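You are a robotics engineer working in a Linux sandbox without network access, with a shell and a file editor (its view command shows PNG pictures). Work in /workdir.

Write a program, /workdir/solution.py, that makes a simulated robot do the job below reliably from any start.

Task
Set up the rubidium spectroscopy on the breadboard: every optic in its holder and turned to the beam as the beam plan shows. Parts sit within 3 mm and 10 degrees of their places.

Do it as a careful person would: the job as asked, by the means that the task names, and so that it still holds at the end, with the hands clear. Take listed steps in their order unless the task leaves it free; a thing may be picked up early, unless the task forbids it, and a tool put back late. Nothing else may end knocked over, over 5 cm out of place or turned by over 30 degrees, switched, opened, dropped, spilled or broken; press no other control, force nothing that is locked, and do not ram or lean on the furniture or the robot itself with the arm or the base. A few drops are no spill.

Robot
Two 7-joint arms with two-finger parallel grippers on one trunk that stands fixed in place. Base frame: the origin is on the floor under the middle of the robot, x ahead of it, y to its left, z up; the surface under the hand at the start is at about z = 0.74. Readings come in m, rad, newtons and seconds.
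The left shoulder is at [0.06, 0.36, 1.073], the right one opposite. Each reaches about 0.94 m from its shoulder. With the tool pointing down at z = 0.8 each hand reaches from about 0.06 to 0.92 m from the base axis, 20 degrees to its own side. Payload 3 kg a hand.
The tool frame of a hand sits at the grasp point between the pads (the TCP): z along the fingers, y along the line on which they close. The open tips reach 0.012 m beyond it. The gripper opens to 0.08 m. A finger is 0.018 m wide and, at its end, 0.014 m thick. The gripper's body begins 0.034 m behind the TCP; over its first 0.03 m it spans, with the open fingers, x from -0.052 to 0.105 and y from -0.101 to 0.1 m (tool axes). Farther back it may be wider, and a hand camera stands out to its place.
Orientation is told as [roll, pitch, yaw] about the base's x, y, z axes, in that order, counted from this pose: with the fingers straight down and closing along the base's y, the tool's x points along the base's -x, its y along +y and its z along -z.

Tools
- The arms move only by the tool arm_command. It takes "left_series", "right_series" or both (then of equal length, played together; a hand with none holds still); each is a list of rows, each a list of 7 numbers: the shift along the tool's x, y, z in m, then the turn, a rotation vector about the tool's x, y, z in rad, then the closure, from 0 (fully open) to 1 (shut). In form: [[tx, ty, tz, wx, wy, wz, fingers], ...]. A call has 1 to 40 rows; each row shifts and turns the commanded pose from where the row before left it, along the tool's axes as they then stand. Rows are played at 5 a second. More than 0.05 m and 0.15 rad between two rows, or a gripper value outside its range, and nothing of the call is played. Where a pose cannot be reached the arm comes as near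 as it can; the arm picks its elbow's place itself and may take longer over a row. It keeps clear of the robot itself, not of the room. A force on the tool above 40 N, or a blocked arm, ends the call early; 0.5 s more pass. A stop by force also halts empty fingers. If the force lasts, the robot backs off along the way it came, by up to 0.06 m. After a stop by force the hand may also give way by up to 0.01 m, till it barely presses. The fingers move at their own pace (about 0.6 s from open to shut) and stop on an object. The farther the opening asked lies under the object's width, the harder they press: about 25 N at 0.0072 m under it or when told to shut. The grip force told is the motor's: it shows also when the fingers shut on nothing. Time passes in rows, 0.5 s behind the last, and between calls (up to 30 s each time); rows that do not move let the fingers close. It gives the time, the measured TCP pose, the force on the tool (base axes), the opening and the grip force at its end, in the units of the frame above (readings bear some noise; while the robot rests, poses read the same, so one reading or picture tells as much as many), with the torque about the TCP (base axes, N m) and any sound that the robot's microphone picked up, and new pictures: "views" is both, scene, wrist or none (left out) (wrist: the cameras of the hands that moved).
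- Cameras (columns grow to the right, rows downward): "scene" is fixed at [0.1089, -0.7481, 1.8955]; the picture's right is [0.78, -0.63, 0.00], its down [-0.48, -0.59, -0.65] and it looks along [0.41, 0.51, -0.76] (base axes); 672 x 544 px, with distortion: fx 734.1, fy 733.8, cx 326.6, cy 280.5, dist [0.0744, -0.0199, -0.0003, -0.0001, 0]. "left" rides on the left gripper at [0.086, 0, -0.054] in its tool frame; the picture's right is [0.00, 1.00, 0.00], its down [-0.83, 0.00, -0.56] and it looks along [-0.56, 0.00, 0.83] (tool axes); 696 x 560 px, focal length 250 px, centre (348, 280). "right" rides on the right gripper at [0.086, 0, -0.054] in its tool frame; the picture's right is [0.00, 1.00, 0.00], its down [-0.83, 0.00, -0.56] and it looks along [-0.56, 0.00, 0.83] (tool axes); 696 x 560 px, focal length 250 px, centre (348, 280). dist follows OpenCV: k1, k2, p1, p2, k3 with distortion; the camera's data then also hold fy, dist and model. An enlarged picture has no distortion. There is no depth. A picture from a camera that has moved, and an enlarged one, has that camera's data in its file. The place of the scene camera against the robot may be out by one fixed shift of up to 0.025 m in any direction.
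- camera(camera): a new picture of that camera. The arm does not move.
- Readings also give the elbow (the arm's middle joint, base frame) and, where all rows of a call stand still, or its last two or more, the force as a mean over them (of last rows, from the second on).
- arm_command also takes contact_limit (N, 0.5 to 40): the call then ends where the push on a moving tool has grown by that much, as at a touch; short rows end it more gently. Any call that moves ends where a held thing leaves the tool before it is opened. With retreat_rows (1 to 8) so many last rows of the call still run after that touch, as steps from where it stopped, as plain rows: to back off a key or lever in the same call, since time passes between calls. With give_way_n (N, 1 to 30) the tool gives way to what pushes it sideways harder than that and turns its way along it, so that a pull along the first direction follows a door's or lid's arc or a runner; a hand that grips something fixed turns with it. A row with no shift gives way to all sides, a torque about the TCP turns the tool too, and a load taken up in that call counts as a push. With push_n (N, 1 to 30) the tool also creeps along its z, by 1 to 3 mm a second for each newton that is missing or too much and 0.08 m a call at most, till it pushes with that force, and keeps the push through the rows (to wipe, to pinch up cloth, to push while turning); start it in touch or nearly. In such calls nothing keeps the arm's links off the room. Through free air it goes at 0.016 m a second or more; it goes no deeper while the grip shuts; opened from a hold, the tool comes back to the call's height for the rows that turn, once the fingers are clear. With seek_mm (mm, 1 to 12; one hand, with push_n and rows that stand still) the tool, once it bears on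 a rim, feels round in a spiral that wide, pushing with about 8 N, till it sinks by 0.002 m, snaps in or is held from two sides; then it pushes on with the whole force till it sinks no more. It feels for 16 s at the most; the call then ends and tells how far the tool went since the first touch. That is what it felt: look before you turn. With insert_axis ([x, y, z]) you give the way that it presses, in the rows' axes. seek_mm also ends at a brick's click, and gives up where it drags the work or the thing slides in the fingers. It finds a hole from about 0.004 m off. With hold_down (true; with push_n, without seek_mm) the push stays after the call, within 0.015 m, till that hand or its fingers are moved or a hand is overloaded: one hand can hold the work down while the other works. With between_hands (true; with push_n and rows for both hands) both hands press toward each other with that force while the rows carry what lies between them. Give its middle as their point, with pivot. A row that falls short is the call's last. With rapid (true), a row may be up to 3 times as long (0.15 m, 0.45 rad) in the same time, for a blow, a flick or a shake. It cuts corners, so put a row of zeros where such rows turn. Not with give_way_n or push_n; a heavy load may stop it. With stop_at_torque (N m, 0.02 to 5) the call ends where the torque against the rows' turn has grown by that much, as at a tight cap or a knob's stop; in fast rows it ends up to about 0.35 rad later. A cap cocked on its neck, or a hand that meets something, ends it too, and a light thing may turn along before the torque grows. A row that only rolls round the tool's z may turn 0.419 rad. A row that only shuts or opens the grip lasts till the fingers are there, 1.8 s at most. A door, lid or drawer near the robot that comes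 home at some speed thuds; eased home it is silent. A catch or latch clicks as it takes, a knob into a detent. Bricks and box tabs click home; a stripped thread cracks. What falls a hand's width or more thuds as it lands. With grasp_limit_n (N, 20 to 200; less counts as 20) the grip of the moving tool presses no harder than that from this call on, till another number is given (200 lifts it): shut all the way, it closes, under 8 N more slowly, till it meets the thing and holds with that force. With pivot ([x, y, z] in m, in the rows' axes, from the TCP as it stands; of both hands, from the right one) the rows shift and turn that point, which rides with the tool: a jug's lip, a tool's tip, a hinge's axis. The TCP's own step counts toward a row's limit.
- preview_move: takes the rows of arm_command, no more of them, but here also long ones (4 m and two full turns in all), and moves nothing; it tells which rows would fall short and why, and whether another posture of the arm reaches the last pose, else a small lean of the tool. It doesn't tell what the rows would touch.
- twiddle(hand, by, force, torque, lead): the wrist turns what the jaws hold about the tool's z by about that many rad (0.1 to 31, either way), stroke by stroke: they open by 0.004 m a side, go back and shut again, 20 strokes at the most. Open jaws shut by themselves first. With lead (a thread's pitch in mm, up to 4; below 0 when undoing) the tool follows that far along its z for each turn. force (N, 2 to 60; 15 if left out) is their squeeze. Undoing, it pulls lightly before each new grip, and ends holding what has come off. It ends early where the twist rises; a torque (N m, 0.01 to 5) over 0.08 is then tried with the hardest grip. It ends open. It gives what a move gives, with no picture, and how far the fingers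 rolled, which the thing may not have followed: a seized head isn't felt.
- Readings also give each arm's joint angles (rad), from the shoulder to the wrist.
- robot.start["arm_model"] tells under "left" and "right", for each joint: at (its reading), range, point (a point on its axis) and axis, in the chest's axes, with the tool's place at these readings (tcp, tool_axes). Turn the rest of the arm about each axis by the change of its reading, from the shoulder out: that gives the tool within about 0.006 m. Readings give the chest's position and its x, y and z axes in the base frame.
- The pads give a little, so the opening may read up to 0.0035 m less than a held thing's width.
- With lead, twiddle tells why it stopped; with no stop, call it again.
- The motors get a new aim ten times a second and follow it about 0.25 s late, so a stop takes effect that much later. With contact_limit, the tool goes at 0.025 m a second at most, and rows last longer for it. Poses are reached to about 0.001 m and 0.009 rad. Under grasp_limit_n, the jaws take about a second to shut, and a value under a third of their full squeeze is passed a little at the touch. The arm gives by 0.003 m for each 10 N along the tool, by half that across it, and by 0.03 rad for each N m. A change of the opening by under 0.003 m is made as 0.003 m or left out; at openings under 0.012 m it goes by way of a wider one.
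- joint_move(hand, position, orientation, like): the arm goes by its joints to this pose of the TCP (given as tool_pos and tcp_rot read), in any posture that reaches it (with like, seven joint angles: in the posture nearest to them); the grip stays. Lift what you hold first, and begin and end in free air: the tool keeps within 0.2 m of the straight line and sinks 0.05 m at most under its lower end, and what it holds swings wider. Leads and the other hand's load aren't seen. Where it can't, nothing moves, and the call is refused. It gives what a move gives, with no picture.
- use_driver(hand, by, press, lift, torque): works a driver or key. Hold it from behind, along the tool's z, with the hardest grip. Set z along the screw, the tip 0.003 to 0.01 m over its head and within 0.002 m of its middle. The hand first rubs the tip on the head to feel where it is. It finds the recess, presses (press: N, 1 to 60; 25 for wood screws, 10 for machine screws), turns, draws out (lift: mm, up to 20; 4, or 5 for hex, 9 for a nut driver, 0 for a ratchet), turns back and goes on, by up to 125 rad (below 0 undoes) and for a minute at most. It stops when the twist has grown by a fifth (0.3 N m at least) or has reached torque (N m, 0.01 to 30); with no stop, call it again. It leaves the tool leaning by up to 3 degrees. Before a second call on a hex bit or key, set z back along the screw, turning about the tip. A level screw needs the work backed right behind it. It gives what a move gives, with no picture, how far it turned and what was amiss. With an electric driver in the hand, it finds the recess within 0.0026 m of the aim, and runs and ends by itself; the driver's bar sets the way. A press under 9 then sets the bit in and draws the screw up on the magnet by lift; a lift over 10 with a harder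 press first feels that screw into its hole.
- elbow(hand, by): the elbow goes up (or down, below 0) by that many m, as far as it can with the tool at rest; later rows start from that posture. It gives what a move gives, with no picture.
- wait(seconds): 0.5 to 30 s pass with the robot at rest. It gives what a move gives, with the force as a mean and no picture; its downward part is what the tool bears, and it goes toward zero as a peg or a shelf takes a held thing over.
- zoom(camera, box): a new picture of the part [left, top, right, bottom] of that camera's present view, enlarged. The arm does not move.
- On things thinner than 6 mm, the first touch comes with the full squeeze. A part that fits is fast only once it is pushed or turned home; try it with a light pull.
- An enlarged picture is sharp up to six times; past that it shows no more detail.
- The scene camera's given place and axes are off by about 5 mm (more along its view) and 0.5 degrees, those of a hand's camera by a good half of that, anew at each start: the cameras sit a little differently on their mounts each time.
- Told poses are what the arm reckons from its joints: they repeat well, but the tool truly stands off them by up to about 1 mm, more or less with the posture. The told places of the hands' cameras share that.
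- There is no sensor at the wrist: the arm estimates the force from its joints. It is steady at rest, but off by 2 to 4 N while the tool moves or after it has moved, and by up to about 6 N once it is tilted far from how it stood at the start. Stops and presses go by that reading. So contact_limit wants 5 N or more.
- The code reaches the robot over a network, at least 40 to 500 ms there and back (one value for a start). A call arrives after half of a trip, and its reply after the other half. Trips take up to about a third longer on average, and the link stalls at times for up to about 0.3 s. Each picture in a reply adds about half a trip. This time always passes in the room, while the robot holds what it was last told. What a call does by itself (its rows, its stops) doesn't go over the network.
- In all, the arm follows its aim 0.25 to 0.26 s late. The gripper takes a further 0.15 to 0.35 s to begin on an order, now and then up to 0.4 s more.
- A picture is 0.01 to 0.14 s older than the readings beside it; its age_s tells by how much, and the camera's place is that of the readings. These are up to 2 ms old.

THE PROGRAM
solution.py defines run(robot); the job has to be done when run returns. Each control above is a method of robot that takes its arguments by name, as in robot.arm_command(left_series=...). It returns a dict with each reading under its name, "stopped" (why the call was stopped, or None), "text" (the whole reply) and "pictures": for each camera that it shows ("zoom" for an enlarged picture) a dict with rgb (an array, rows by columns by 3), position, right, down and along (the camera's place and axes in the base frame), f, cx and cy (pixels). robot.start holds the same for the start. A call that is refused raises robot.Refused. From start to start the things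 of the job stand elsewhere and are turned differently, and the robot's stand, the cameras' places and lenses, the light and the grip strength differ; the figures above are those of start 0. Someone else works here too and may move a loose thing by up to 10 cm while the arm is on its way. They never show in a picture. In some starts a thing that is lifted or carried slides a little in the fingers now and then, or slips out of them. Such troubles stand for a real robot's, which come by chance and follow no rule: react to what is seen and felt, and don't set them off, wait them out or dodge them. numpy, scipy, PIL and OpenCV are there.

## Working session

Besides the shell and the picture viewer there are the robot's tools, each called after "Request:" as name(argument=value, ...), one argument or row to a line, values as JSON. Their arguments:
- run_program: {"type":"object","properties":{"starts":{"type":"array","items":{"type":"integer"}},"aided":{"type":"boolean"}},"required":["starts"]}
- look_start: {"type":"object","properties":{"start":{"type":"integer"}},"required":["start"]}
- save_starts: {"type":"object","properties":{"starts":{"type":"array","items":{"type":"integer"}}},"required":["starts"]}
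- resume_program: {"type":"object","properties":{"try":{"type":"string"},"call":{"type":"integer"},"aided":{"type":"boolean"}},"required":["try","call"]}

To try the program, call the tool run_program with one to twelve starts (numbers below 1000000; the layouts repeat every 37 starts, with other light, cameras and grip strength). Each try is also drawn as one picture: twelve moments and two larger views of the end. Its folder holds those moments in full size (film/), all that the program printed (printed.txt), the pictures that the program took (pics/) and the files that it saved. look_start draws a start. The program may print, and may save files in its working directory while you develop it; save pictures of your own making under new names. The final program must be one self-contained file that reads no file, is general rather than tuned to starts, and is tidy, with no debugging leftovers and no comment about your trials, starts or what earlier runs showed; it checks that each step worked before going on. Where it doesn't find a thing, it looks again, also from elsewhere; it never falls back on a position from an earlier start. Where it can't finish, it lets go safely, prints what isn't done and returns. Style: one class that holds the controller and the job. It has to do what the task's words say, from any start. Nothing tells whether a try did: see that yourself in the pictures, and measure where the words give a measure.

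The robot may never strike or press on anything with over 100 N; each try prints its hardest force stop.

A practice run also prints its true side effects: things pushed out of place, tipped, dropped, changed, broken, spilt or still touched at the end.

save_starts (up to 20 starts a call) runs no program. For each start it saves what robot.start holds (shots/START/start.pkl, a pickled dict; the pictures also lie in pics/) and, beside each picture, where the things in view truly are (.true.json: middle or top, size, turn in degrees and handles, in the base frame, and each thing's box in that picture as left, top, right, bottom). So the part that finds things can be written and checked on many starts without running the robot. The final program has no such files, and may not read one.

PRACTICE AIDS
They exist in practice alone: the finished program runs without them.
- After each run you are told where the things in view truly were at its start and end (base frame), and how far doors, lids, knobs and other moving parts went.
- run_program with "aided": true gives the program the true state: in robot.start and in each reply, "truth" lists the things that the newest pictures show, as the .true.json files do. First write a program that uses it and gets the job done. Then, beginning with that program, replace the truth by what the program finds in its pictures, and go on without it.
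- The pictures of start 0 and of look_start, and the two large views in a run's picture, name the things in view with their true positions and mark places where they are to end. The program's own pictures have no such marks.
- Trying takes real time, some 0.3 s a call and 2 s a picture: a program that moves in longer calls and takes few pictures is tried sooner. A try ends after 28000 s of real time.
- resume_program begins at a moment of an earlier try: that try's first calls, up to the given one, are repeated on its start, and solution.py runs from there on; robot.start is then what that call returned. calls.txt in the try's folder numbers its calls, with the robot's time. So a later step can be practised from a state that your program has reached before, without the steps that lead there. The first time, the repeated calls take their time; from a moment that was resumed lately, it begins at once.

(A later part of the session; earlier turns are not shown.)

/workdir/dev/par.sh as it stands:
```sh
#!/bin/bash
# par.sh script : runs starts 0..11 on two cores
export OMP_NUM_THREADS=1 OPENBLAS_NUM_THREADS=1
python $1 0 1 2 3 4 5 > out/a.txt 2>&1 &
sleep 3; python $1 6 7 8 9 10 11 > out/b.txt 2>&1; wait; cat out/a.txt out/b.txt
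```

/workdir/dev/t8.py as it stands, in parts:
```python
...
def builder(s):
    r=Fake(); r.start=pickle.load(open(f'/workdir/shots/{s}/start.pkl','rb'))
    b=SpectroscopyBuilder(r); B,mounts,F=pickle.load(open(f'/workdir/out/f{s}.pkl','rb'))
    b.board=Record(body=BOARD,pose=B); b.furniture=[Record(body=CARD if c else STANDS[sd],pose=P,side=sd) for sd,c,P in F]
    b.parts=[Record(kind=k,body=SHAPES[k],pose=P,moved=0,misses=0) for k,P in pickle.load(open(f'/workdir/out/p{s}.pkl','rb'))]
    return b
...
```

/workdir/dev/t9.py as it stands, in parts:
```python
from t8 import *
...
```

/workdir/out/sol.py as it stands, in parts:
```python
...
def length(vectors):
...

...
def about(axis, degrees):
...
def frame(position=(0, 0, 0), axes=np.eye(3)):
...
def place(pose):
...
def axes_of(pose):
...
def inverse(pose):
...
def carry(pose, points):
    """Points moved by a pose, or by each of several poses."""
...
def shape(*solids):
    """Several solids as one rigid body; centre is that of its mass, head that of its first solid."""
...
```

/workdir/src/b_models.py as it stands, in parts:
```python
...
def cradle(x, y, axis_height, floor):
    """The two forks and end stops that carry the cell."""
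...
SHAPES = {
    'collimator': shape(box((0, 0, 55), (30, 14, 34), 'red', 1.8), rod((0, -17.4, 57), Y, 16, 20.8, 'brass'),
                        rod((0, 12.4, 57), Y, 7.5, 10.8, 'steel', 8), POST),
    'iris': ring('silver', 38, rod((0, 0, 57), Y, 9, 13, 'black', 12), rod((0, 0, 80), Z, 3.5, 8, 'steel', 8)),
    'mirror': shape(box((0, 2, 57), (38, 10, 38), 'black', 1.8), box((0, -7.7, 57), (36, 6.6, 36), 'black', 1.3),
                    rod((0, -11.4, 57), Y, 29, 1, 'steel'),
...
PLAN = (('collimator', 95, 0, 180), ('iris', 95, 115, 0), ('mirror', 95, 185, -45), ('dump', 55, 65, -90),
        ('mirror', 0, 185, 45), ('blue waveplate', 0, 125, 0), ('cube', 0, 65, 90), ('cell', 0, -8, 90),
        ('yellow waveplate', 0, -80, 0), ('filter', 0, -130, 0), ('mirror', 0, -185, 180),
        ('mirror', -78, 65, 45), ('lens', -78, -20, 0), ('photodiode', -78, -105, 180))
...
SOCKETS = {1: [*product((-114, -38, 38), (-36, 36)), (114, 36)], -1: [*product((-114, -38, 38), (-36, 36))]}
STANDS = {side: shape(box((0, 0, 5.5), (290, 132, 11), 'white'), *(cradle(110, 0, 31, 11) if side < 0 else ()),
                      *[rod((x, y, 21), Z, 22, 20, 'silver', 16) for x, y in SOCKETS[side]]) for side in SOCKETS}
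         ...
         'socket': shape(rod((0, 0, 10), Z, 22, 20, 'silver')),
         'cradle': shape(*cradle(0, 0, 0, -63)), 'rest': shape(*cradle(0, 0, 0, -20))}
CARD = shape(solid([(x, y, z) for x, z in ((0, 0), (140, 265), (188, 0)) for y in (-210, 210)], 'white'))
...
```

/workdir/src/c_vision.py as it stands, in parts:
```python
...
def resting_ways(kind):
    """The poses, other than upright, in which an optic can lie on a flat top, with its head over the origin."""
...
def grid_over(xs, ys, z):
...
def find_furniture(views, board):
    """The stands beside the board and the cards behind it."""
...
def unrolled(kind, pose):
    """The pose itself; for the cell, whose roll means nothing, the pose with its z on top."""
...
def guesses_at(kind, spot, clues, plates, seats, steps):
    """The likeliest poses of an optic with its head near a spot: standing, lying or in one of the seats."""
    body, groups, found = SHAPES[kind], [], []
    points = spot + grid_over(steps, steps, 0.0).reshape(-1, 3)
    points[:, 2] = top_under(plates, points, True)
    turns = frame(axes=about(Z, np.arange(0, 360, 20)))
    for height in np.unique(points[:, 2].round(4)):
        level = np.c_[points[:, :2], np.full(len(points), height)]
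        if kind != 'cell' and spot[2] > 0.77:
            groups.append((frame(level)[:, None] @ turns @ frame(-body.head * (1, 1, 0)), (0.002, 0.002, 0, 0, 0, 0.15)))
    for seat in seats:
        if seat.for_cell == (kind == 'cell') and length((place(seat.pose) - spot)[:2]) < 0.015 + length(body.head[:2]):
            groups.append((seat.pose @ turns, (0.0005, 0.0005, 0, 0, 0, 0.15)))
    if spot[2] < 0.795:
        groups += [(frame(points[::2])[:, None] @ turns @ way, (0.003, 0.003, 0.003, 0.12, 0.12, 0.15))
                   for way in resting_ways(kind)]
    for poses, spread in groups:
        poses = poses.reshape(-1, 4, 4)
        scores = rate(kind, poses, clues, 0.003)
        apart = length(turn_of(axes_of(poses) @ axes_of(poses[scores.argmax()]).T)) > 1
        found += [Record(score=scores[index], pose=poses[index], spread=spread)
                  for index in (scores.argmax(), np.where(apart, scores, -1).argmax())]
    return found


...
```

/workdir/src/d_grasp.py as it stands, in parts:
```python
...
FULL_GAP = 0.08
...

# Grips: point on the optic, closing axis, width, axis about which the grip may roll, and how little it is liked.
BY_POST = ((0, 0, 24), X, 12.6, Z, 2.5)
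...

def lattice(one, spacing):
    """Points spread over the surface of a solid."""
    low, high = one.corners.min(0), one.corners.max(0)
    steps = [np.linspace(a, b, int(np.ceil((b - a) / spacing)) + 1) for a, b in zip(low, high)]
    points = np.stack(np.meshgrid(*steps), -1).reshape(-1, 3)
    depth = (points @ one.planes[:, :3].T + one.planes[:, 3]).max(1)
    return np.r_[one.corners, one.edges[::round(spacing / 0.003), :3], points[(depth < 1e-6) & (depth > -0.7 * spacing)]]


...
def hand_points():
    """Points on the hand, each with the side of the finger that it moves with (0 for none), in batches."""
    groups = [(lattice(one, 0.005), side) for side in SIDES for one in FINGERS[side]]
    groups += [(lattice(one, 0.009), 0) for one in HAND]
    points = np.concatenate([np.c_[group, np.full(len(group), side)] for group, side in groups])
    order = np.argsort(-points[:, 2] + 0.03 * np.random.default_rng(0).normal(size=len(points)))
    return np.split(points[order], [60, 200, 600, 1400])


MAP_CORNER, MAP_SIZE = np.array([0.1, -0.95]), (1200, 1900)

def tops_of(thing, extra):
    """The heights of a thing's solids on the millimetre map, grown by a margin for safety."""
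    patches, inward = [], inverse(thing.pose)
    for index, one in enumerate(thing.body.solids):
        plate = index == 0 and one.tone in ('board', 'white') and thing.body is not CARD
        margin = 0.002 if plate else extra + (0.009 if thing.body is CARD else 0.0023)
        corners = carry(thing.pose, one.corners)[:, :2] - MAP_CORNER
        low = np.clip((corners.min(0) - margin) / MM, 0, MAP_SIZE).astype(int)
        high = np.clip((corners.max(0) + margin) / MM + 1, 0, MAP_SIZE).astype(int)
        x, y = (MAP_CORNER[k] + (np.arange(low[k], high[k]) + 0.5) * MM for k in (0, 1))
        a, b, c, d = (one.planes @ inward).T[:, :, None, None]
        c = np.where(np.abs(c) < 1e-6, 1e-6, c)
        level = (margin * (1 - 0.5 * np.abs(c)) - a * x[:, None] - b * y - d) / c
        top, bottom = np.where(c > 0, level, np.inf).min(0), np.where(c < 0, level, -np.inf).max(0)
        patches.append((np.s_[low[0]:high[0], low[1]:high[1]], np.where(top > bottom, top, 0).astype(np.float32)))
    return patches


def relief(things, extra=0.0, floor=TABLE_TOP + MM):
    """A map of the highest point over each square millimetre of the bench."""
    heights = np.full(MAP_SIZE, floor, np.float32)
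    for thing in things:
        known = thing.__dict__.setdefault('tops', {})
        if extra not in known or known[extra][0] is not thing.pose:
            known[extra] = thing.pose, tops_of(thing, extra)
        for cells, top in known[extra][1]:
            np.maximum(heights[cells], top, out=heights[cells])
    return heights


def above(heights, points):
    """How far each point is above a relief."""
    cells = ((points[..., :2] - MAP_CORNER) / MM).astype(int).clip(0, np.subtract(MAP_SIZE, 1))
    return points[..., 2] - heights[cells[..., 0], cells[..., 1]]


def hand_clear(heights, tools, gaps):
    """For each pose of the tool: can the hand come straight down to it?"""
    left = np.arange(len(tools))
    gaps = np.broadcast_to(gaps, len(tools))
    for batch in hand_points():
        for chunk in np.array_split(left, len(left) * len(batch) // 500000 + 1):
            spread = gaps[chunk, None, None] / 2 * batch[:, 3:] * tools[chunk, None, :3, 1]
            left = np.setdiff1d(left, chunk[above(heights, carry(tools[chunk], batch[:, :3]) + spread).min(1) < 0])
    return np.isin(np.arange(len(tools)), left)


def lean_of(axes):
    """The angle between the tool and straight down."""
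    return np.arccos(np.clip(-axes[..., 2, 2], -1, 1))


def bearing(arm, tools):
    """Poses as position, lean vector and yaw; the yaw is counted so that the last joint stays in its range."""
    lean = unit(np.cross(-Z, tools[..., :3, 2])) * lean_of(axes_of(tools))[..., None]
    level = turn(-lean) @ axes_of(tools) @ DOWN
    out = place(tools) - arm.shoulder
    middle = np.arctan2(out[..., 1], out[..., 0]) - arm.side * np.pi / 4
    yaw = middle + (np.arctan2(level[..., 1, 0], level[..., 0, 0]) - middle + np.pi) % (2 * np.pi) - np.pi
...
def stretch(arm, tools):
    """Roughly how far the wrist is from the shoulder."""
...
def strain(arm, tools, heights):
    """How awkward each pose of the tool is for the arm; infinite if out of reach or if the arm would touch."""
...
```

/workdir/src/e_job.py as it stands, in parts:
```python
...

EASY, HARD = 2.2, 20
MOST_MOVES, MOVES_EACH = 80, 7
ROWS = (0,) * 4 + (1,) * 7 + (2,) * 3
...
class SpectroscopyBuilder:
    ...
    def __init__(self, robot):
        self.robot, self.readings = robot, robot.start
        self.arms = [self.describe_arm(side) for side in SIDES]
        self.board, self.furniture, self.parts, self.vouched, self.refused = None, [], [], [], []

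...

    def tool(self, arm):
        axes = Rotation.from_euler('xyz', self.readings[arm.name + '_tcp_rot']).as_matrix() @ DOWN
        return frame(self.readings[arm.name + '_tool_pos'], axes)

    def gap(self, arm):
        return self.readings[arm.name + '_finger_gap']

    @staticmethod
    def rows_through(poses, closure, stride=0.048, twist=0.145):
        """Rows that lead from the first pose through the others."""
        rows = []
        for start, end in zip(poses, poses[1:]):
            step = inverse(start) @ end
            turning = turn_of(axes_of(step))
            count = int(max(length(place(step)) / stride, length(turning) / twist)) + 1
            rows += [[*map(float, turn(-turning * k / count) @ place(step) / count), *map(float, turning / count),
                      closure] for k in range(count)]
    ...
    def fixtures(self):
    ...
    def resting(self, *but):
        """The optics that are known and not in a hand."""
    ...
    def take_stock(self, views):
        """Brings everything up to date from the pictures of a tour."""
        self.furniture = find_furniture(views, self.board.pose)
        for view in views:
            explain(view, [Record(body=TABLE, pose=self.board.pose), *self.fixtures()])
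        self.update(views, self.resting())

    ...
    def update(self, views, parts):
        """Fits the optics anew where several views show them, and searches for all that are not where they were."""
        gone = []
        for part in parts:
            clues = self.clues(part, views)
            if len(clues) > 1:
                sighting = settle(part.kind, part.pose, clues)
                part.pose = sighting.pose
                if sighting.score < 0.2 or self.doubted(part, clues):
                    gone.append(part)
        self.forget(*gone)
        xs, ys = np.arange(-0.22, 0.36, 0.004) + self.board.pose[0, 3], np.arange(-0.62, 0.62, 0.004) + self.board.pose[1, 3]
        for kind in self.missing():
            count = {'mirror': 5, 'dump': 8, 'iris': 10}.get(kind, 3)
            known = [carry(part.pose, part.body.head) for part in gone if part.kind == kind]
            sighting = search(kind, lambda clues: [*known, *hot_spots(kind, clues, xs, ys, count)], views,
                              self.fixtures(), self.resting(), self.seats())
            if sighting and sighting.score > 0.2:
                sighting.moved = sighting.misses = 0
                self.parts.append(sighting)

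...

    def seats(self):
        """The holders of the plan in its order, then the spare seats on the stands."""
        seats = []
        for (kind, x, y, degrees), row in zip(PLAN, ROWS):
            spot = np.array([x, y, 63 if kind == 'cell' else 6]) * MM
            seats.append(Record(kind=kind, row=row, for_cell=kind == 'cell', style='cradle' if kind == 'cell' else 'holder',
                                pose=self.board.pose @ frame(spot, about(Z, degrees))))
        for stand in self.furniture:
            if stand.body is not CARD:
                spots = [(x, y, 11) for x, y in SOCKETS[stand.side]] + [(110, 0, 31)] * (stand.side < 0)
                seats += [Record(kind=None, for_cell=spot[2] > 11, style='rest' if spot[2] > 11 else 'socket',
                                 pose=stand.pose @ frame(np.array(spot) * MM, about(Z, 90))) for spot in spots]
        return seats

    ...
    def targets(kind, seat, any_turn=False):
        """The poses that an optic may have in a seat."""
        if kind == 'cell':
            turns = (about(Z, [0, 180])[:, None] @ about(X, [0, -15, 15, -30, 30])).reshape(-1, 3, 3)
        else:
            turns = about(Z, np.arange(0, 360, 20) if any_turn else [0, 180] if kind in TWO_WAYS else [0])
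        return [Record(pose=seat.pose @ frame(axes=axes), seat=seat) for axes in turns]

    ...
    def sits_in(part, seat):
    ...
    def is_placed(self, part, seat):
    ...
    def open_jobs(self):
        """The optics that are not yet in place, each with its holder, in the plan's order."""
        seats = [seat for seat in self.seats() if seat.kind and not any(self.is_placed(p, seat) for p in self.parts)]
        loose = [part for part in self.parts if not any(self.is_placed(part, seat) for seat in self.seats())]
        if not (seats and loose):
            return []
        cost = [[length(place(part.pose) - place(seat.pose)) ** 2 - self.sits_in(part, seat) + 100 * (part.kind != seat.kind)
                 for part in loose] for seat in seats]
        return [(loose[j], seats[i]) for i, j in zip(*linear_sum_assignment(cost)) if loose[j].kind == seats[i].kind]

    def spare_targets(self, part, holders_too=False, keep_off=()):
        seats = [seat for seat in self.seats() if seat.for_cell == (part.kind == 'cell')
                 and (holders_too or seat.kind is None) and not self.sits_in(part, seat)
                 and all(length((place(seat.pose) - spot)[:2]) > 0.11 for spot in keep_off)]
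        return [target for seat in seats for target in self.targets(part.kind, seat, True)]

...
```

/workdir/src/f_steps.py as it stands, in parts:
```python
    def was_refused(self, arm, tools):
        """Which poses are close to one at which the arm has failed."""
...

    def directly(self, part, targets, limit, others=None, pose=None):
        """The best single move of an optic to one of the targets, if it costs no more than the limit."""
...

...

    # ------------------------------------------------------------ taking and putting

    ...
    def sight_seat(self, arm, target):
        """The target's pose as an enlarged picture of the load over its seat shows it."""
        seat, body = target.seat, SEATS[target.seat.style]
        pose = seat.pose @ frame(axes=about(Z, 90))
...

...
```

```bash
cd /workdir && python - <<'EOF'
p='src/d_grasp.py'; s=open(p).read()
a=s.index("# Grips: point on the optic"); b=s.index("def lattice(")
s=s[:a]+'''

def block_grips(middle, size, dislikes):
    """The grips across a block, along those of its axes for which a dislike is given."""
    return [(middle, (np.array(size) / 2 - 1) * (1 - axis), axis, size @ axis, None, dislike)
            for axis, dislike in zip((X, Y, Z), dislikes)]


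# Grips: the middle and half size of the patch that the pads may touch, the closing axis, the width, the axis about
# which the grip may roll, and how little it is liked.
BY_POST = ((0, 0, 21), (0, 0, 16), X, 12.6, Z, 2.5)
RING_GRIPS = (((0, 0, 57), (0, 6, 0), X, 37.5, Y, 0), ((0, 0, 71), (9, 0, 3), Y, 12, None, 1), BY_POST)
GRIPS = {
    'iris': RING_GRIPS, 'blue waveplate': RING_GRIPS, 'yellow waveplate': RING_GRIPS, 'lens': RING_GRIPS,
    'mirror': (*block_grips((0, 2, 57), (38, 10, 38), (0, 99, 0.8)), ((0, -2.2, 57), (17, 0, 17), Y, 18.5, None, 2),
               BY_POST),
    'collimator': (*block_grips((0, 0, 55), (30, 14, 34), (0, 1.2, 1.2)), ((0, -18, 57), (0, 9, 0), X, 16, Y, 1.2),
                   ((0, -5, 57), (3, 0, 3), Y, 45.6, None, 1.2), BY_POST),
    'dump': (((0, 2, 57.3), (0, 12, 0), X, 23, Y, 0), ((0, 2, 57.3), (7, 0, 7), Y, 28, None, 0.8), BY_POST),
    'cube': (*block_grips((0, 0, 42), (34, 34, 8), (0, 0)), *block_grips((0, 0, 57), (20, 20, 20), (1.8, 1.8)), BY_POST),
    'filter': (*block_grips((0, 0, 56), (36, 10, 36), (0, 1.4, 0.8)), BY_POST),
    'photodiode': (*block_grips((0, 0, 58.3), (32, 24, 40.6), (0, 0.8, 1.5)), BY_POST),
    'cell': (((0, 0, 0), (33, 0, 0), Y, 25, X, 0), ((0, 0, 0), (0, 8, 8), X, 69, None, 1.6)),
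}
# Where the middle of the patch may lie in the tool's frame (x, z); the room beside each open finger, with its cost.
PAD_SPOTS = np.array([(side * x, 0, z) for x in (0, 3, 5, 7, 9, 12, 15, 19, 23, 27, 31) for side in (1, -1)[:1 + bool(x)]
                      for z in (-3, 0, 3, 6, 8, 10, 12, 14, 17, 20, 23, 26)], float)
FINGER_ROOMS = ((7.5, 0), (4, 0.4), (13, 0.3))


@lru_cache(None)
def approaches(kind):
    """All directions from which the hand can grip an optic, each with the tool's pose in the optic's frame."""
    found = []
    for middle, half, closing, width, rolling, dislike in GRIPS[kind]:
        angles = np.arange(-90, 90, 15) if rolling is Z else np.arange(-60, 61, 15)
        rolls = np.eye(3)[None] if rolling is None else about(rolling, angles)
        ahead = np.roll(closing, 1)
        plain = np.array([np.c_[np.cross(way * closing, ahead), way * closing, ahead] for way in (1, -1)])
        for axes in (rolls[:, None, None] @ about(closing, np.arange(0, 360, 15))[:, None] @ plain).reshape(-1, 3, 3):
            found.append(Record(pose=frame(np.array(middle) * MM, axes), half=half, width=width * MM, dislike=dislike,
                                holds=None))
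    return found


def with_holds(approach, body):
    """Lists the tool's poses, the openings and their costs for an approach: the less the pads touch, the dearer."""
    if approach.holds is None:
        axes = axes_of(approach.pose)
        patch = np.array(list(product(*(np.arange(0.5 - half, half) if half else [0] for half in approach.half))))
        x, _, z = np.moveaxis(patch @ axes + PAD_SPOTS[:, None], -1, 0)
        touch = np.clip(np.minimum(9 - np.abs(x), np.minimum(12 - z, z + 6)) / 4, 0, 1).sum(1)
        touch **= 1 / np.count_nonzero(approach.half)
        skin = carry(inverse(approach.pose), np.r_[body.skin[:, :3], body.edges[:, :3]])
        x, _, z = np.moveaxis(skin[np.abs(skin[:, 1]) > approach.width / 2 + 0.0022] / MM + PAD_SPOTS[:, None], -1, 0)
        fine = (touch > 4) & ~((np.abs(x) < 12) & (z < 13.5)).any(1)
        costs = approach.dislike + 0.12 * np.maximum(11 - touch, 0) + 0.025 * length(PAD_SPOTS - (0, 0, 3))
        rooms = np.array([room for room in FINGER_ROOMS if approach.width + 2 * room[0] * MM <= FULL_GAP])
        approach.holds = np.repeat(approach.pose @ frame(-PAD_SPOTS[fine] * MM), len(rooms), 0)
        approach.gaps = np.tile(approach.width + 2 * rooms[:, 0] * MM, fine.sum())
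        approach.costs = (costs[fine, None] + rooms[:, 1]).ravel()
    return approach


'''+s[b:]
s=s.replace("""        plate = index == 0 and one.tone in ('board', 'white') and thing.body is not CARD
        margin = 0.002 if plate else extra + (0.009 if thing.body is CARD else 0.0023)
""","""        margin = extra + (0.009 if thing.body is CARD else 0.0023)
""").replace("for index, one in enumerate(thing.body.solids):\n        margin","for one in thing.body.solids:\n        margin")
s=s.replace("heights = np.full(MAP_SIZE, floor, np.float32)","heights = np.full(MAP_SIZE, floor + extra / 2, np.float32)")
a=s.index("def above("); b=s.index("def lean_of(")
s=s[:a]+'''def above(heights, points):
    """How far each point is above a relief."""
    row, column = (((points[..., k] - MAP_CORNER[k]) / MM).astype(np.int32) for k in (0, 1))
    return points[..., 2] - heights.take(row * MAP_SIZE[1] + column, mode='clip')


def hand_clear(heights, tools, gaps):
    """For each pose of the tool: can the hand come straight down to it?"""
    clear = np.ones(len(tools), bool)
    spread = np.reshape(gaps, (-1, 1)) / 2 * tools[:, :3, 1]
    moves = np.concatenate([tools[:, :3], spread[..., None]], 2).astype(np.float32)
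    for batch in hand_points():
        if clear.any():
            clear[clear] = above(heights, np.swapaxes(moves[clear] @ batch, 1, 2)).min(1) > 0
    return clear


def hand_costs(reliefs, tools, gaps, width):
    """What it costs to open and shut the fingers at each pose: nothing, a little if it is tight, or infinity."""
    costs = np.zeros(len(tools))
    for heights, openings, fine in ((reliefs.with_optic, gaps, np.inf), (reliefs.tight, 0 * gaps + width, np.inf),
                                    (reliefs.roomy, gaps, 0.6)):
        left = np.flatnonzero(np.isfinite(costs))
        costs[left[~hand_clear(heights, tools[left], openings[left])]] += fine
    return costs


'''+s[b:]
s=s.replace('''    points = np.concatenate([np.c_[group, np.full(len(group), side)] for group, side in groups])
    order = np.argsort(-points[:, 2] + 0.03 * np.random.default_rng(0).normal(size=len(points)))
    return np.split(points[order], [60, 200, 600, 1400])''','''    points = np.concatenate([np.c_[group, np.tile((1, side), (len(group), 1))] for group, side in groups])
    order = np.argsort(-points[:, 2] + 0.03 * np.random.default_rng(0).normal(size=len(points)))
    return [batch.T.astype(np.float32) for batch in np.split(points[order], [60, 200, 600, 1400])]''')
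s=s.replace("MAP_CORNER, MAP_SIZE = np.array([0.1, -0.95]), (1200, 1900)","MAP_CORNER, MAP_SIZE = (0.1, -0.95), (1200, 1900)")
open(p,'w').write(s)

p='src/e_job.py'; s=open(p).read()
a=s.index("    def spare_targets(")
s=s[:a].rstrip()+"\n"
s=s.replace("return [Record(pose=seat.pose @ frame(axes=axes), seat=seat) for axes in turns]","return [Record(pose=seat.pose @ frame(axes=axes), seat=seat, cost=0.5 * (any_turn and bool(seat.kind)))\n                for axes in turns]")
s=s.replace("np.arange(0, 360, 20) if any_turn","np.arange(0, 360, 30) if any_turn")
s=s.replace("""            if stand.body is not CARD:
                spots = [(x, y, 11) for x, y in SOCKETS[stand.side]] + [(110, 0, 31)] * (stand.side < 0)
                seats += [Record(kind=None, for_cell=spot[2] > 11, style='rest' if spot[2] > 11 else 'socket',
                                 pose=stand.pose @ frame(np.array(spot) * MM, about(Z, 90))) for spot in spots]
""","""            if stand.body is not CARD:
                seats += [Record(kind=None, for_cell=False, style='socket', pose=stand.pose @ frame(np.array([x, y, 11]) * MM))
                          for x, y in SOCKETS[stand.side]]
""")
s=s.replace("sighting.moved = sighting.misses = 0","sighting.moved, sighting.misses, sighting.handy, sighting.stuck = 0, 0, None, None")
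s=s.replace("EASY, HARD = 2.2, 20","LIMITS = (2.2, 3.6, 5.5, 12)")
open(p,'w').write(s)

p='src/b_models.py'; s=open(p).read()
s=s.replace("""'cradle': shape(*cradle(0, 0, 0, -63)), 'rest': shape(*cradle(0, 0, 0, -20))}""","""'cradle': shape(*cradle(0, 0, 0, -63))}""")
open(p,'w').write(s)

p='src/f_steps.py'; s=open(p).read()
a=s.index("    def directly("); b=s.index("    # ------------------------------------------------------------ taking and putting")
s=s[:a]+'''    def spare_targets(self, part):
        """The poses in which an optic can wait: the cell on a flat top, the others in any socket or holder."""
        if part.kind == 'cell':
            return self.floor_targets(part, 20)
        return [target for seat in self.seats() if not seat.for_cell and not self.sits_in(part, seat)
                for target in self.targets(part.kind, seat, True)]

    def floor_targets(self, part, most):
        """Poses in which an optic can be laid down on a free patch of the table or the board."""
        heights, steps = relief([*self.fixtures(), *self.resting(part)]), np.arange(-0.05, 0.051, 0.005)
        disc = grid_over(steps, steps, 0.0).reshape(-1, 3)
        spots = carry(self.board.pose, grid_over(np.arange(-0.12, 0.18, 0.01), np.arange(-0.53, 0.54, 0.01), 0.0))
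        spots = spots.reshape(-1, 3) * (1, 1, 0)
        levels = -above(heights, spots[:, None] + disc[length(disc) < 0.051])
        spots[:, 2] = levels.min(1) - MM
        spots, chosen = spots[np.ptp(levels, axis=1) < MM], [place(part.pose)]
        while len(spots) and len(chosen) <= most:
            apart = length(spots[:, None] - chosen).min(1)
            spots = spots[apart > 0.04]
            chosen += list(spots[apart[apart > 0.04].argsort()[-1:]])
        middle = (part.body.corners.min(0) + part.body.corners.max(0)) / 2
        ways = [frame(-carry(way, middle) * (1, 1, 0)) @ way for way in resting_ways(part.kind)[:2]]
        return [Record(pose=unrolled(part.kind, frame(spot, about(Z, degrees)) @ way), seat=None, cost=0.0)
                for spot in chosen[1:] for way in ways for degrees in range(0, 360, 45)]

    def moves(self, part, targets, others, limit, pose=None, arms=None, ways=None):
        """Yields the best move of an optic to each target that can be had within the limit, the cheapest first."""
        pose, arms, ways = part.pose if pose is None else pose, arms or self.arms, ways or approaches(part.kind)
        in_hand, things = any(arm.load is part for arm in arms), [*self.fixtures(), *others]
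        optics, core = relief(others, floor=0.0), part.body.skin[::2, :3] - 0.004 * part.body.skin[::2, 3:6]
        targets = [target for target in targets if above(optics, carry(target.pose, part.body.skin[::2, :3])).min() > 0]
        if not targets or not (in_hand or above(optics, carry(pose, core)).min() > 0):
            return
        at_end = Record(tight=relief(things), roomy=relief(things, 0.003))
        at_end.with_optic = at_end.tight
        at_start = Record(**{**vars(at_end), 'with_optic': relief([*things, Record(body=part.body, pose=pose)])})
        ways = [way for way in ways if in_hand or lean_of(axes_of(pose @ way.pose)) < 1.1]
        middles = np.array([way.pose for way in ways]).reshape(-1, 4, 4)
        starts, ends = pose @ middles, np.array([target.pose for target in targets])[:, None] @ middles
        leans = np.where(lean_of(axes_of(ends)) < 1.2, 0.6 * lean_of(axes_of(ends)) ** 2, np.inf)
        leans += np.array([target.cost for target in targets])[:, None]
        if not in_hand:
            leans += 1.2 * lean_of(axes_of(starts)) ** 2
        awkward = np.array([np.where((stretch(arm, ends) < 0.71) & ~self.was_refused(arm, ends), leans, np.inf) for arm in arms])
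        if not in_hand:
            awkward += np.array([np.where(self.was_refused(arm, starts), np.inf, strain(arm, starts, at_end.tight))
                                 for arm in arms])[:, None]
        bounds = awkward + [way.dislike for way in ways]
        queue = np.argwhere(bounds < limit)[np.argsort(bounds[bounds < limit], kind='stable')]
        first, best, done = {}, {}, np.zeros(len(targets), bool)
        while len(queue):
            batch, queue = queue[:60], queue[60:]
            for index, arm in enumerate(arms):
                _, goals, sides = batch[batch[:, 0] == index].T
                for goal, side, extra in zip(goals, sides, strain(arm, ends[goals, sides], at_end.tight)):
                    way, base = with_holds(ways[side], part.body), awkward[index, goal, side] + extra
                    if side not in first:
                        first[side] = way.costs + (0 if in_hand else hand_costs(at_start, pose @ way.holds, way.gaps, way.width))
                    cheap = np.flatnonzero(base + first[side] < (best[goal].cost if goal in best else limit))
                    for some in np.split(cheap[np.argsort(first[side][cheap])], [3]):
                        some = some[base + first[side][some] < (best[goal].cost if goal in best else limit)]
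                        costs = base + first[side][some] + hand_costs(at_end, targets[goal].pose @ way.holds[some], way.gaps[some], way.width)
                        if len(some) and costs.min() < (best[goal].cost if goal in best else limit):
                            hold = some[costs.argmin()]
                            best[goal] = Record(cost=costs.min(), part=part, arm=arm, target=targets[goal], way=way,
                                                hold=way.holds[hold], gap=way.gaps[hold])
            least = np.array([first[side].min(initial=np.inf) if side in first else way.dislike for side, way in enumerate(ways)])
            ahead = awkward[tuple(queue.T)] + least[queue[:, 2]]
            for goal in sorted(best, key=lambda goal: best[goal].cost):
                if not done[goal] and best[goal].cost <= ahead.min(initial=np.inf) + 0.15:
                    done[goal] = True
                    yield best[goal]
            bar = np.array([best[goal].cost if goal in best else limit for goal in range(len(targets))])
            keep = ~done[queue[:, 1]] & (ahead < bar[queue[:, 1]])
            queue = queue[keep][np.argsort(ahead[keep], kind='stable')]
        yield from sorted((move for goal, move in best.items() if not done[goal]), key=lambda move: move.cost)

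    def best_move(self, part, targets, others, limit, **options):
        return next(self.moves(part, targets, others, limit, **options), None)

    def finished_before(self, seat):
        """The optics that may already stand in their holders when the seat's turn comes."""
        return [other.optic for other in self.seats() if other.kind and other.row <= seat.row and other is not seat]

    def goals(self, part, seat, stage):
        """Where an optic may go: 0 its holder, 1 spare seats that lead to that, 2 places to lie that lead to those."""
        if stage == 0:
            return self.targets(part.kind, seat)
        if (id(part), stage) not in self.routes:
            earlier = self.finished_before(seat)
            if stage == 1:
                onward = [(move.target, move) for move in self.moves(part, self.spare_targets(part), earlier, 6, seat.pose)]
            else:
                onward = [(target, self.best_move(part, self.goals(part, seat, 1)[::2], earlier, 6, pose=target.pose))
                          for target in self.floor_targets(part, 6) if part.kind != 'cell']
            self.routes[id(part), stage] = [Record(pose=target.pose, seat=target.seat, cost=move.cost)
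                                            for target, move in onward if move]
        return self.routes[id(part), stage]

    def in_the_way(self, part, targets, limit, spots):
        """The fewest loose optics round the spots that have to go before an optic can be brought to a target."""
        def apart(job):
            return min(length((carry(job[0].pose, job[0].body.head) - spot)[:2]) for spot in spots)

        def frees(jobs):
            return jobs and self.best_move(part, targets, self.resting(part, *(other for other, _ in jobs)), limit)

        blockers = sorted((job for job in self.open_jobs() if job[0] is not part and apart(job) < 0.22), key=apart)
        if not frees(blockers):
            return []
        for job in blockers[::-1]:
            fewer = [other for other in blockers if other is not job]
            blockers = fewer if frees(fewer) else blockers
        return blockers

    def towards(self, part, targets, limit, depth):
        """A move that brings an optic to one of the targets, or that clears its way."""
        move = self.best_move(part, targets, self.resting(part), limit)
        if move or not (depth and targets):
            return move
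        spots = [carry(part.pose, part.body.centre)]
        spots += [place(targets[0].pose)] * all(target.seat is targets[0].seat for target in targets)
        for blocker, seat in self.in_the_way(part, targets, limit, spots):
            for stage in (1, 2) if limit > LIMITS[1] else (1,):
                aside = [target for target in self.goals(blocker, seat, stage)
                         if min(length((place(target.pose) - spot)[:2]) for spot in spots) > 0.12]
                move = blocker.moved < MOVES_EACH and self.towards(blocker, aside, limit, depth - 1)
                if move:
                    return move
        return None

    def is_handy(self, part, seat):
        """Will an optic still be easy to take when its turn comes?"""
        if part.handy is not part.pose and (part.kind == 'cell' or part.pose[2, 2] > 0.99):
            here = Record(pose=part.pose, seat=None, cost=0.0)
            if self.best_move(part, [here], self.finished_before(seat), LIMITS[0]):
                part.handy = part.pose
        return part.handy is part.pose

    def next_move(self):
        """The next thing to do. Optics that would get walled in are taken first, then the leaflet's rows in order."""
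        self.routes = {}
        jobs = [(part, seat) for part, seat in self.open_jobs() if part.moved < MOVES_EACH and part.stuck is not part.pose]
        rows = sorted({seat.row for _, seat in jobs})
        early = [(part, seat) for part, seat in jobs if not self.is_handy(part, seat)
                 and not any(self.sits_in(part, other) for other in self.seats())]
        for group in (early, *([job for job in jobs if job[1].row == row] for row in rows)):
            for limit, stage, depth, (part, seat) in product(LIMITS, range(3), (0, 2), group):
                if (stage or seat.row == rows[0] or group is not early) and (stage < 2 or limit > LIMITS[1]):
                    move = part.stuck is not part.pose and self.towards(part, self.goals(part, seat, stage), limit, depth)
                    if move:
                        return move
            for part, _ in group:
                part.stuck = part.pose
        return None

'''+s[b:]
open(p,'w').write(s)
EOF
python - <<'EOF'
p='/workdir/src/e_job.py'; s=open(p).read()
a=s.index("    def seats(self):"); b=s.index("    @staticmethod\n    def targets(")
s=s[:a]+'''    def furnish(self, furniture):
        """Notes the stands and cards, and lists the holders of the plan in its order and the stands' sockets."""
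        self.furniture, self.holders = furniture, []
        for (kind, x, y, degrees), row in zip(PLAN, ROWS):
            pose = self.board.pose @ frame(np.array([x, y, 63 if kind == 'cell' else 6]) * MM, about(Z, degrees))
            self.holders.append(Record(kind=kind, row=row, pose=pose, body=SHAPES[kind]))
        self.seats = self.holders + [Record(kind=None, pose=stand.pose @ frame(np.array([x, y, 11]) * MM))
                                     for stand in furniture if stand.body is not CARD for x, y in SOCKETS[stand.side]]

'''+s[b:]
s=s.replace("self.furniture = find_furniture(views, self.board.pose)","self.furnish(find_furniture(views, self.board.pose))")
s=s.replace("[seat for seat in self.seats() if seat.kind and not any","[seat for seat in self.holders if not any")
s=s.replace("self.is_placed(part, seat) for seat in self.seats())","self.is_placed(part, seat) for seat in self.holders)")
s=s.replace("self.seats()","self.seats")
s=s.replace("self.board, self.furniture, self.parts, self.vouched, self.refused = None, [], [], [], []","self.board, self.furniture, self.holders, self.seats = None, [], [], []\n        self.parts, self.vouched, self.refused, self.routes = [], [], [], {}")
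open(p,'w').write(s)
p='/workdir/src/f_steps.py'; s=open(p).read()
s=s.replace("[other.optic for other in self.seats() if other.kind and other.row","[other for other in self.holders if other.row")
s=s.replace("self.seats() if not seat.for_cell and","self.seats if seat.kind != 'cell' and").replace("self.seats()","self.seats")
open(p,'w').write(s)
p='/workdir/src/c_vision.py'; s=open(p).read()
s=s.replace("if seat.for_cell == (kind == 'cell')","if (seat.kind == 'cell') == (kind == 'cell')")
open(p,'w').write(s)
p='/workdir/dev/t8.py'; s=open(p).read()
s=s.replace("b.furniture=[Record(body=CARD if c else STANDS[sd],pose=P,side=sd) for sd,c,P in F]","b.furnish([Record(body=CARD if c else STANDS[sd],pose=P,side=sd) for sd,c,P in F])")
s=s.replace("moved=0,misses=0","moved=0,misses=0,handy=None,stuck=None").replace("seat.style","'holder' if seat.kind else 'socket'").replace("m.width","m.way.width")
open(p,'w').write(s)
EOF
export OMP_NUM_THREADS=1 OPENBLAS_NUM_THREADS=1; (timeout 500 python dev/t8.py 6 > out/b.txt 2>&1 &) ; sleep 2;  timeout 500 python dev/t8.py 1 0; cat out/b.txt
```

```text
1 16 left [] mirr>HOME:l0.1 iris>HOME:l0.0 mirr>socket:l0.1 mirr>socket:r0.1 coll>HOME:r0.3 dump>HOME:r0.0 mirr>HOME:l0.1 blue>HOME:l0.0 cube>HOME:l1.7(w34 l0/0) cell>HOME:r0.8 yell>HOME:r0.0 filt>HOME:r0.1 mirr>HOME:r0.1 mirr>HOME:l0.1 lens>HOME:r0.0 phot>HOME:l0.2 t13 worst6
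0 17 left [] cell>floor:r0.7 mirr>floor:r3.1(w38 l14/15) mirr>socket:r1.1(w38 l30/60) coll>HOME:r0.0 iris>HOME:l0.0 mirr>HOME:l0.8 dump>HOME:l0.0 mirr>HOME:l0.1 blue>HOME:l0.1 cube>HOME:l1.7(w34 l0/0) yell>HOME:r0.0 filt>HOME:r0.1 mirr>HOME:r0.1 cell>HOME:r0.0 mirr>HOME:l0.1 lens>HOME:r0.8 phot>HOME:r0.2 t34 worst19
6 19 left [] lens>socket:r1.9(w38 l29/60) cell>floor:l3.1(w69 l15/15) mirr>socket:l0.1 phot>socket:l2.4(w32 l32/60) coll>HOME:l1.1(w30 l0/0) iris>HOME:l0.0 mirr>HOME:l0.5 dump>HOME:l0.0 mirr>HOME:l0.1 blue>HOME:l0.1 cube>HOME:l1.7(w34 l0/0) cell>HOME:l0.2 yell>HOME:r0.0 filt>HOME:l0.1 lens>socket:l0.5 mirr>HOME:l0.1 mirr>HOME:l0.1 lens>HOME:l0.0 phot>HOME:l0.0 t36 worst13
```

```bash
cd /workdir && wc -l src/*.py
timeout 570 dev/par.sh dev/t8.py
```

```text
  164 src/a_geometry.py
   78 src/b_models.py
  452 src/c_vision.py
  220 src/d_grasp.py
  339 src/e_job.py
  402 src/f_steps.py
 1655 total
0 17 left [] cell>floor:r0.7 mirr>floor:r3.1(w38 l14/15) mirr>socket:r1.1(w38 l30/60) coll>HOME:r0.0 iris>HOME:l0.0 mirr>HOME:l0.8 dump>HOME:l0.0 mirr>HOME:l0.1 blue>HOME:l0.1 cube>HOME:l1.7(w34 l0/0) yell>HOME:r0.0 filt>HOME:r0.1 mirr>HOME:r0.1 cell>HOME:r0.0 mirr>HOME:l0.1 lens>HOME:r0.8 phot>HOME:r0.2 t36 worst19
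1 16 left [] mirr>HOME:l0.1 iris>HOME:l0.0 mirr>socket:l0.1 mirr>socket:r0.1 coll>HOME:r0.3 dump>HOME:r0.0 mirr>HOME:l0.1 blue>HOME:l0.0 cube>HOME:l1.7(w34 l0/0) cell>HOME:r0.8 yell>HOME:r0.0 filt>HOME:r0.1 mirr>HOME:r0.1 mirr>HOME:l0.1 lens>HOME:r0.0 phot>HOME:l0.2 t12 worst5
2 16 left [] iris>HOME:l0.0 mirr>socket:r0.1 coll>HOME:r0.0 mirr>HOME:l0.6 dump>HOME:r1.1(w28 l15/15) cube>HOME:l1.8(w34 l0/0) cell>HOME:r0.1 yell>HOME:l2.0(w12 l0/0) filt>HOME:r0.3 mirr>HOME:r0.1 mirr>socket:l0.1 mirr>HOME:l0.2 blue>HOME:l0.0 mirr>HOME:l0.1 lens>HOME:r0.0 phot>HOME:l0.0 t12 worst5
3 22 left [] filt>socket:l0.4 iris>HOME:l1.0(w38 l15/15) mirr>socket:l0.8 cell>floor:r0.3 mirr>socket:r0.1 lens>socket:r1.3(w12 l0/0) mirr>socket:l0.3 phot>socket:l1.3(w32 l31/60) cube>socket:l4.1(w34 l45/45) coll>HOME:r0.2 mirr>HOME:l0.2 dump>HOME:r0.1 mirr>HOME:l0.1 blue>HOME:l0.0 cube>HOME:l1.7(w34 l0/0) cell>HOME:r0.0 yell>HOME:r0.0 filt>HOME:r0.1 mirr>HOME:r0.1 mirr>HOME:r0.7 lens>HOME:r0.0 phot>HOME:l0.2 t35 worst9
4 18 left [] mirr>socket:l0.1 cube>socket:l1.9(w34 l0/0) mirr>socket:r0.2 lens>socket:l0.0 coll>HOME:l0.4 iris>HOME:l0.0 mirr>HOME:l0.1 dump>HOME:l1.6(w23 l15/15) mirr>HOME:l0.1 blue>HOME:l0.0 cube>HOME:l1.7(w34 l0/0) cell>HOME:l0.2 yell>HOME:r0.0 filt>HOME:l1.9(w10 l15/15) mirr>HOME:r0.1 mirr>HOME:l0.2 lens>HOME:l0.0 phot>HOME:l0.1 t13 worst5
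5 18 left [] mirr>HOME:l0.3 mirr>socket:l0.6 cell>floor:r3.3(w25 l15/15) cube>socket:l4.4(w20 l30/30) iris>HOME:l0.3 dump>HOME:r1.5(w23 l33/33) coll>socket:l2.1(w30 l15/15) coll>HOME:l1.8(w16 l21/21) mirr>HOME:l0.1 blue>HOME:l0.1 cube>HOME:l1.7(w34 l0/0) cell>HOME:r0.3 yell>HOME:r0.1 filt>HOME:r1.5(w10 l15/15) mirr>HOME:r0.1 mirr>HOME:l0.1 lens>HOME:r1.2(w12 l0/0) phot>HOME:l0.0 t21 worst5
6 19 left [] lens>socket:r1.9(w38 l29/60) cell>floor:l3.1(w69 l15/15) mirr>socket:l0.1 phot>socket:l2.4(w32 l32/60) coll>HOME:l1.1(w30 l0/0) iris>HOME:l0.0 mirr>HOME:l0.5 dump>HOME:l0.0 mirr>HOME:l0.1 blue>HOME:l0.1 cube>HOME:l1.7(w34 l0/0) cell>HOME:l0.2 yell>HOME:r0.0 filt>HOME:l0.1 lens>socket:l0.5 mirr>HOME:l0.1 mirr>HOME:l0.1 lens>HOME:l0.0 phot>HOME:l0.0 t33 worst12
7 19 left [] mirr>socket:l0.1 cell>floor:r0.4 filt>socket:l2.0(w36 l30/60) mirr>socket:r1.0(w38 l15/15) coll>HOME:r0.7 iris>HOME:l0.0 mirr>HOME:l0.1 dump>HOME:l0.0 mirr>HOME:l0.1 blue>HOME:l0.0 cube>HOME:l1.8(w20 l0/0) cell>HOME:r0.0 yell>HOME:l0.0 filt>HOME:l0.1 lens>socket:r0.0 mirr>HOME:r0.1 mirr>HOME:l0.1 lens>HOME:r0.0 phot>HOME:l0.1 t19 worst5
8 17 left [] blue>socket:l1.9(w38 l31/61) cube>socket:l1.9(w34 l0/0) filt>socket:r0.8 coll>HOME:r0.5 iris>HOME:l0.1 mirr>HOME:l0.6 dump>HOME:l0.5 mirr>HOME:l0.1 blue>HOME:l0.0 cube>HOME:l1.7(w34 l0/0) cell>HOME:r1.7(w25 l21/30) yell>HOME:r0.0 filt>HOME:r0.1 mirr>HOME:r0.1 mirr>HOME:l0.1 lens>HOME:r0.2 phot>HOME:l0.5 t14 worst5
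9 15 left [] mirr>socket:l0.1 coll>HOME:r0.0 iris>HOME:l0.1 mirr>HOME:l0.1 dump>HOME:r1.0(w28 l15/15) mirr>HOME:l0.1 blue>HOME:l0.0 cube>HOME:r2.1(w20 l15/15) cell>HOME:r0.0 yell>HOME:r0.0 filt>HOME:r0.2 mirr>HOME:r0.2 mirr>HOME:l0.1 lens>HOME:r0.1 phot>HOME:l0.1 t11 worst6
10 16 left [] cube>socket:l1.9(w34 l0/0) coll>HOME:r0.5 iris>HOME:l0.0 mirr>HOME:l0.1 dump>HOME:r0.1 blue>HOME:l0.0 cube>HOME:l1.7(w34 l0/0) yell>HOME:r0.0 filt>HOME:l0.2 mirr>HOME:l0.1 mirr>HOME:r0.1 cell>floor:l2.0(w69 l1/0) cell>HOME:l0.0 mirr>HOME:r0.1 lens>HOME:r0.0 phot>HOME:l1.2(w32 l15/15) t18 worst6
11 16 left [] lens>socket:r0.0 cell>floor:l3.3(w25 l21/21) coll>HOME:l0.3 iris>HOME:l0.1 mirr>HOME:l0.1 dump>HOME:l0.8 mirr>HOME:l0.1 blue>HOME:l0.0 cell>HOME:l0.0 yell>HOME:r0.0 filt>HOME:l0.2 mirr>HOME:r0.1 cube>HOME:l2.4(w20 l0/0) mirr>HOME:r0.1 lens>HOME:r0.0 phot>HOME:l0.8 t36 worst22
```

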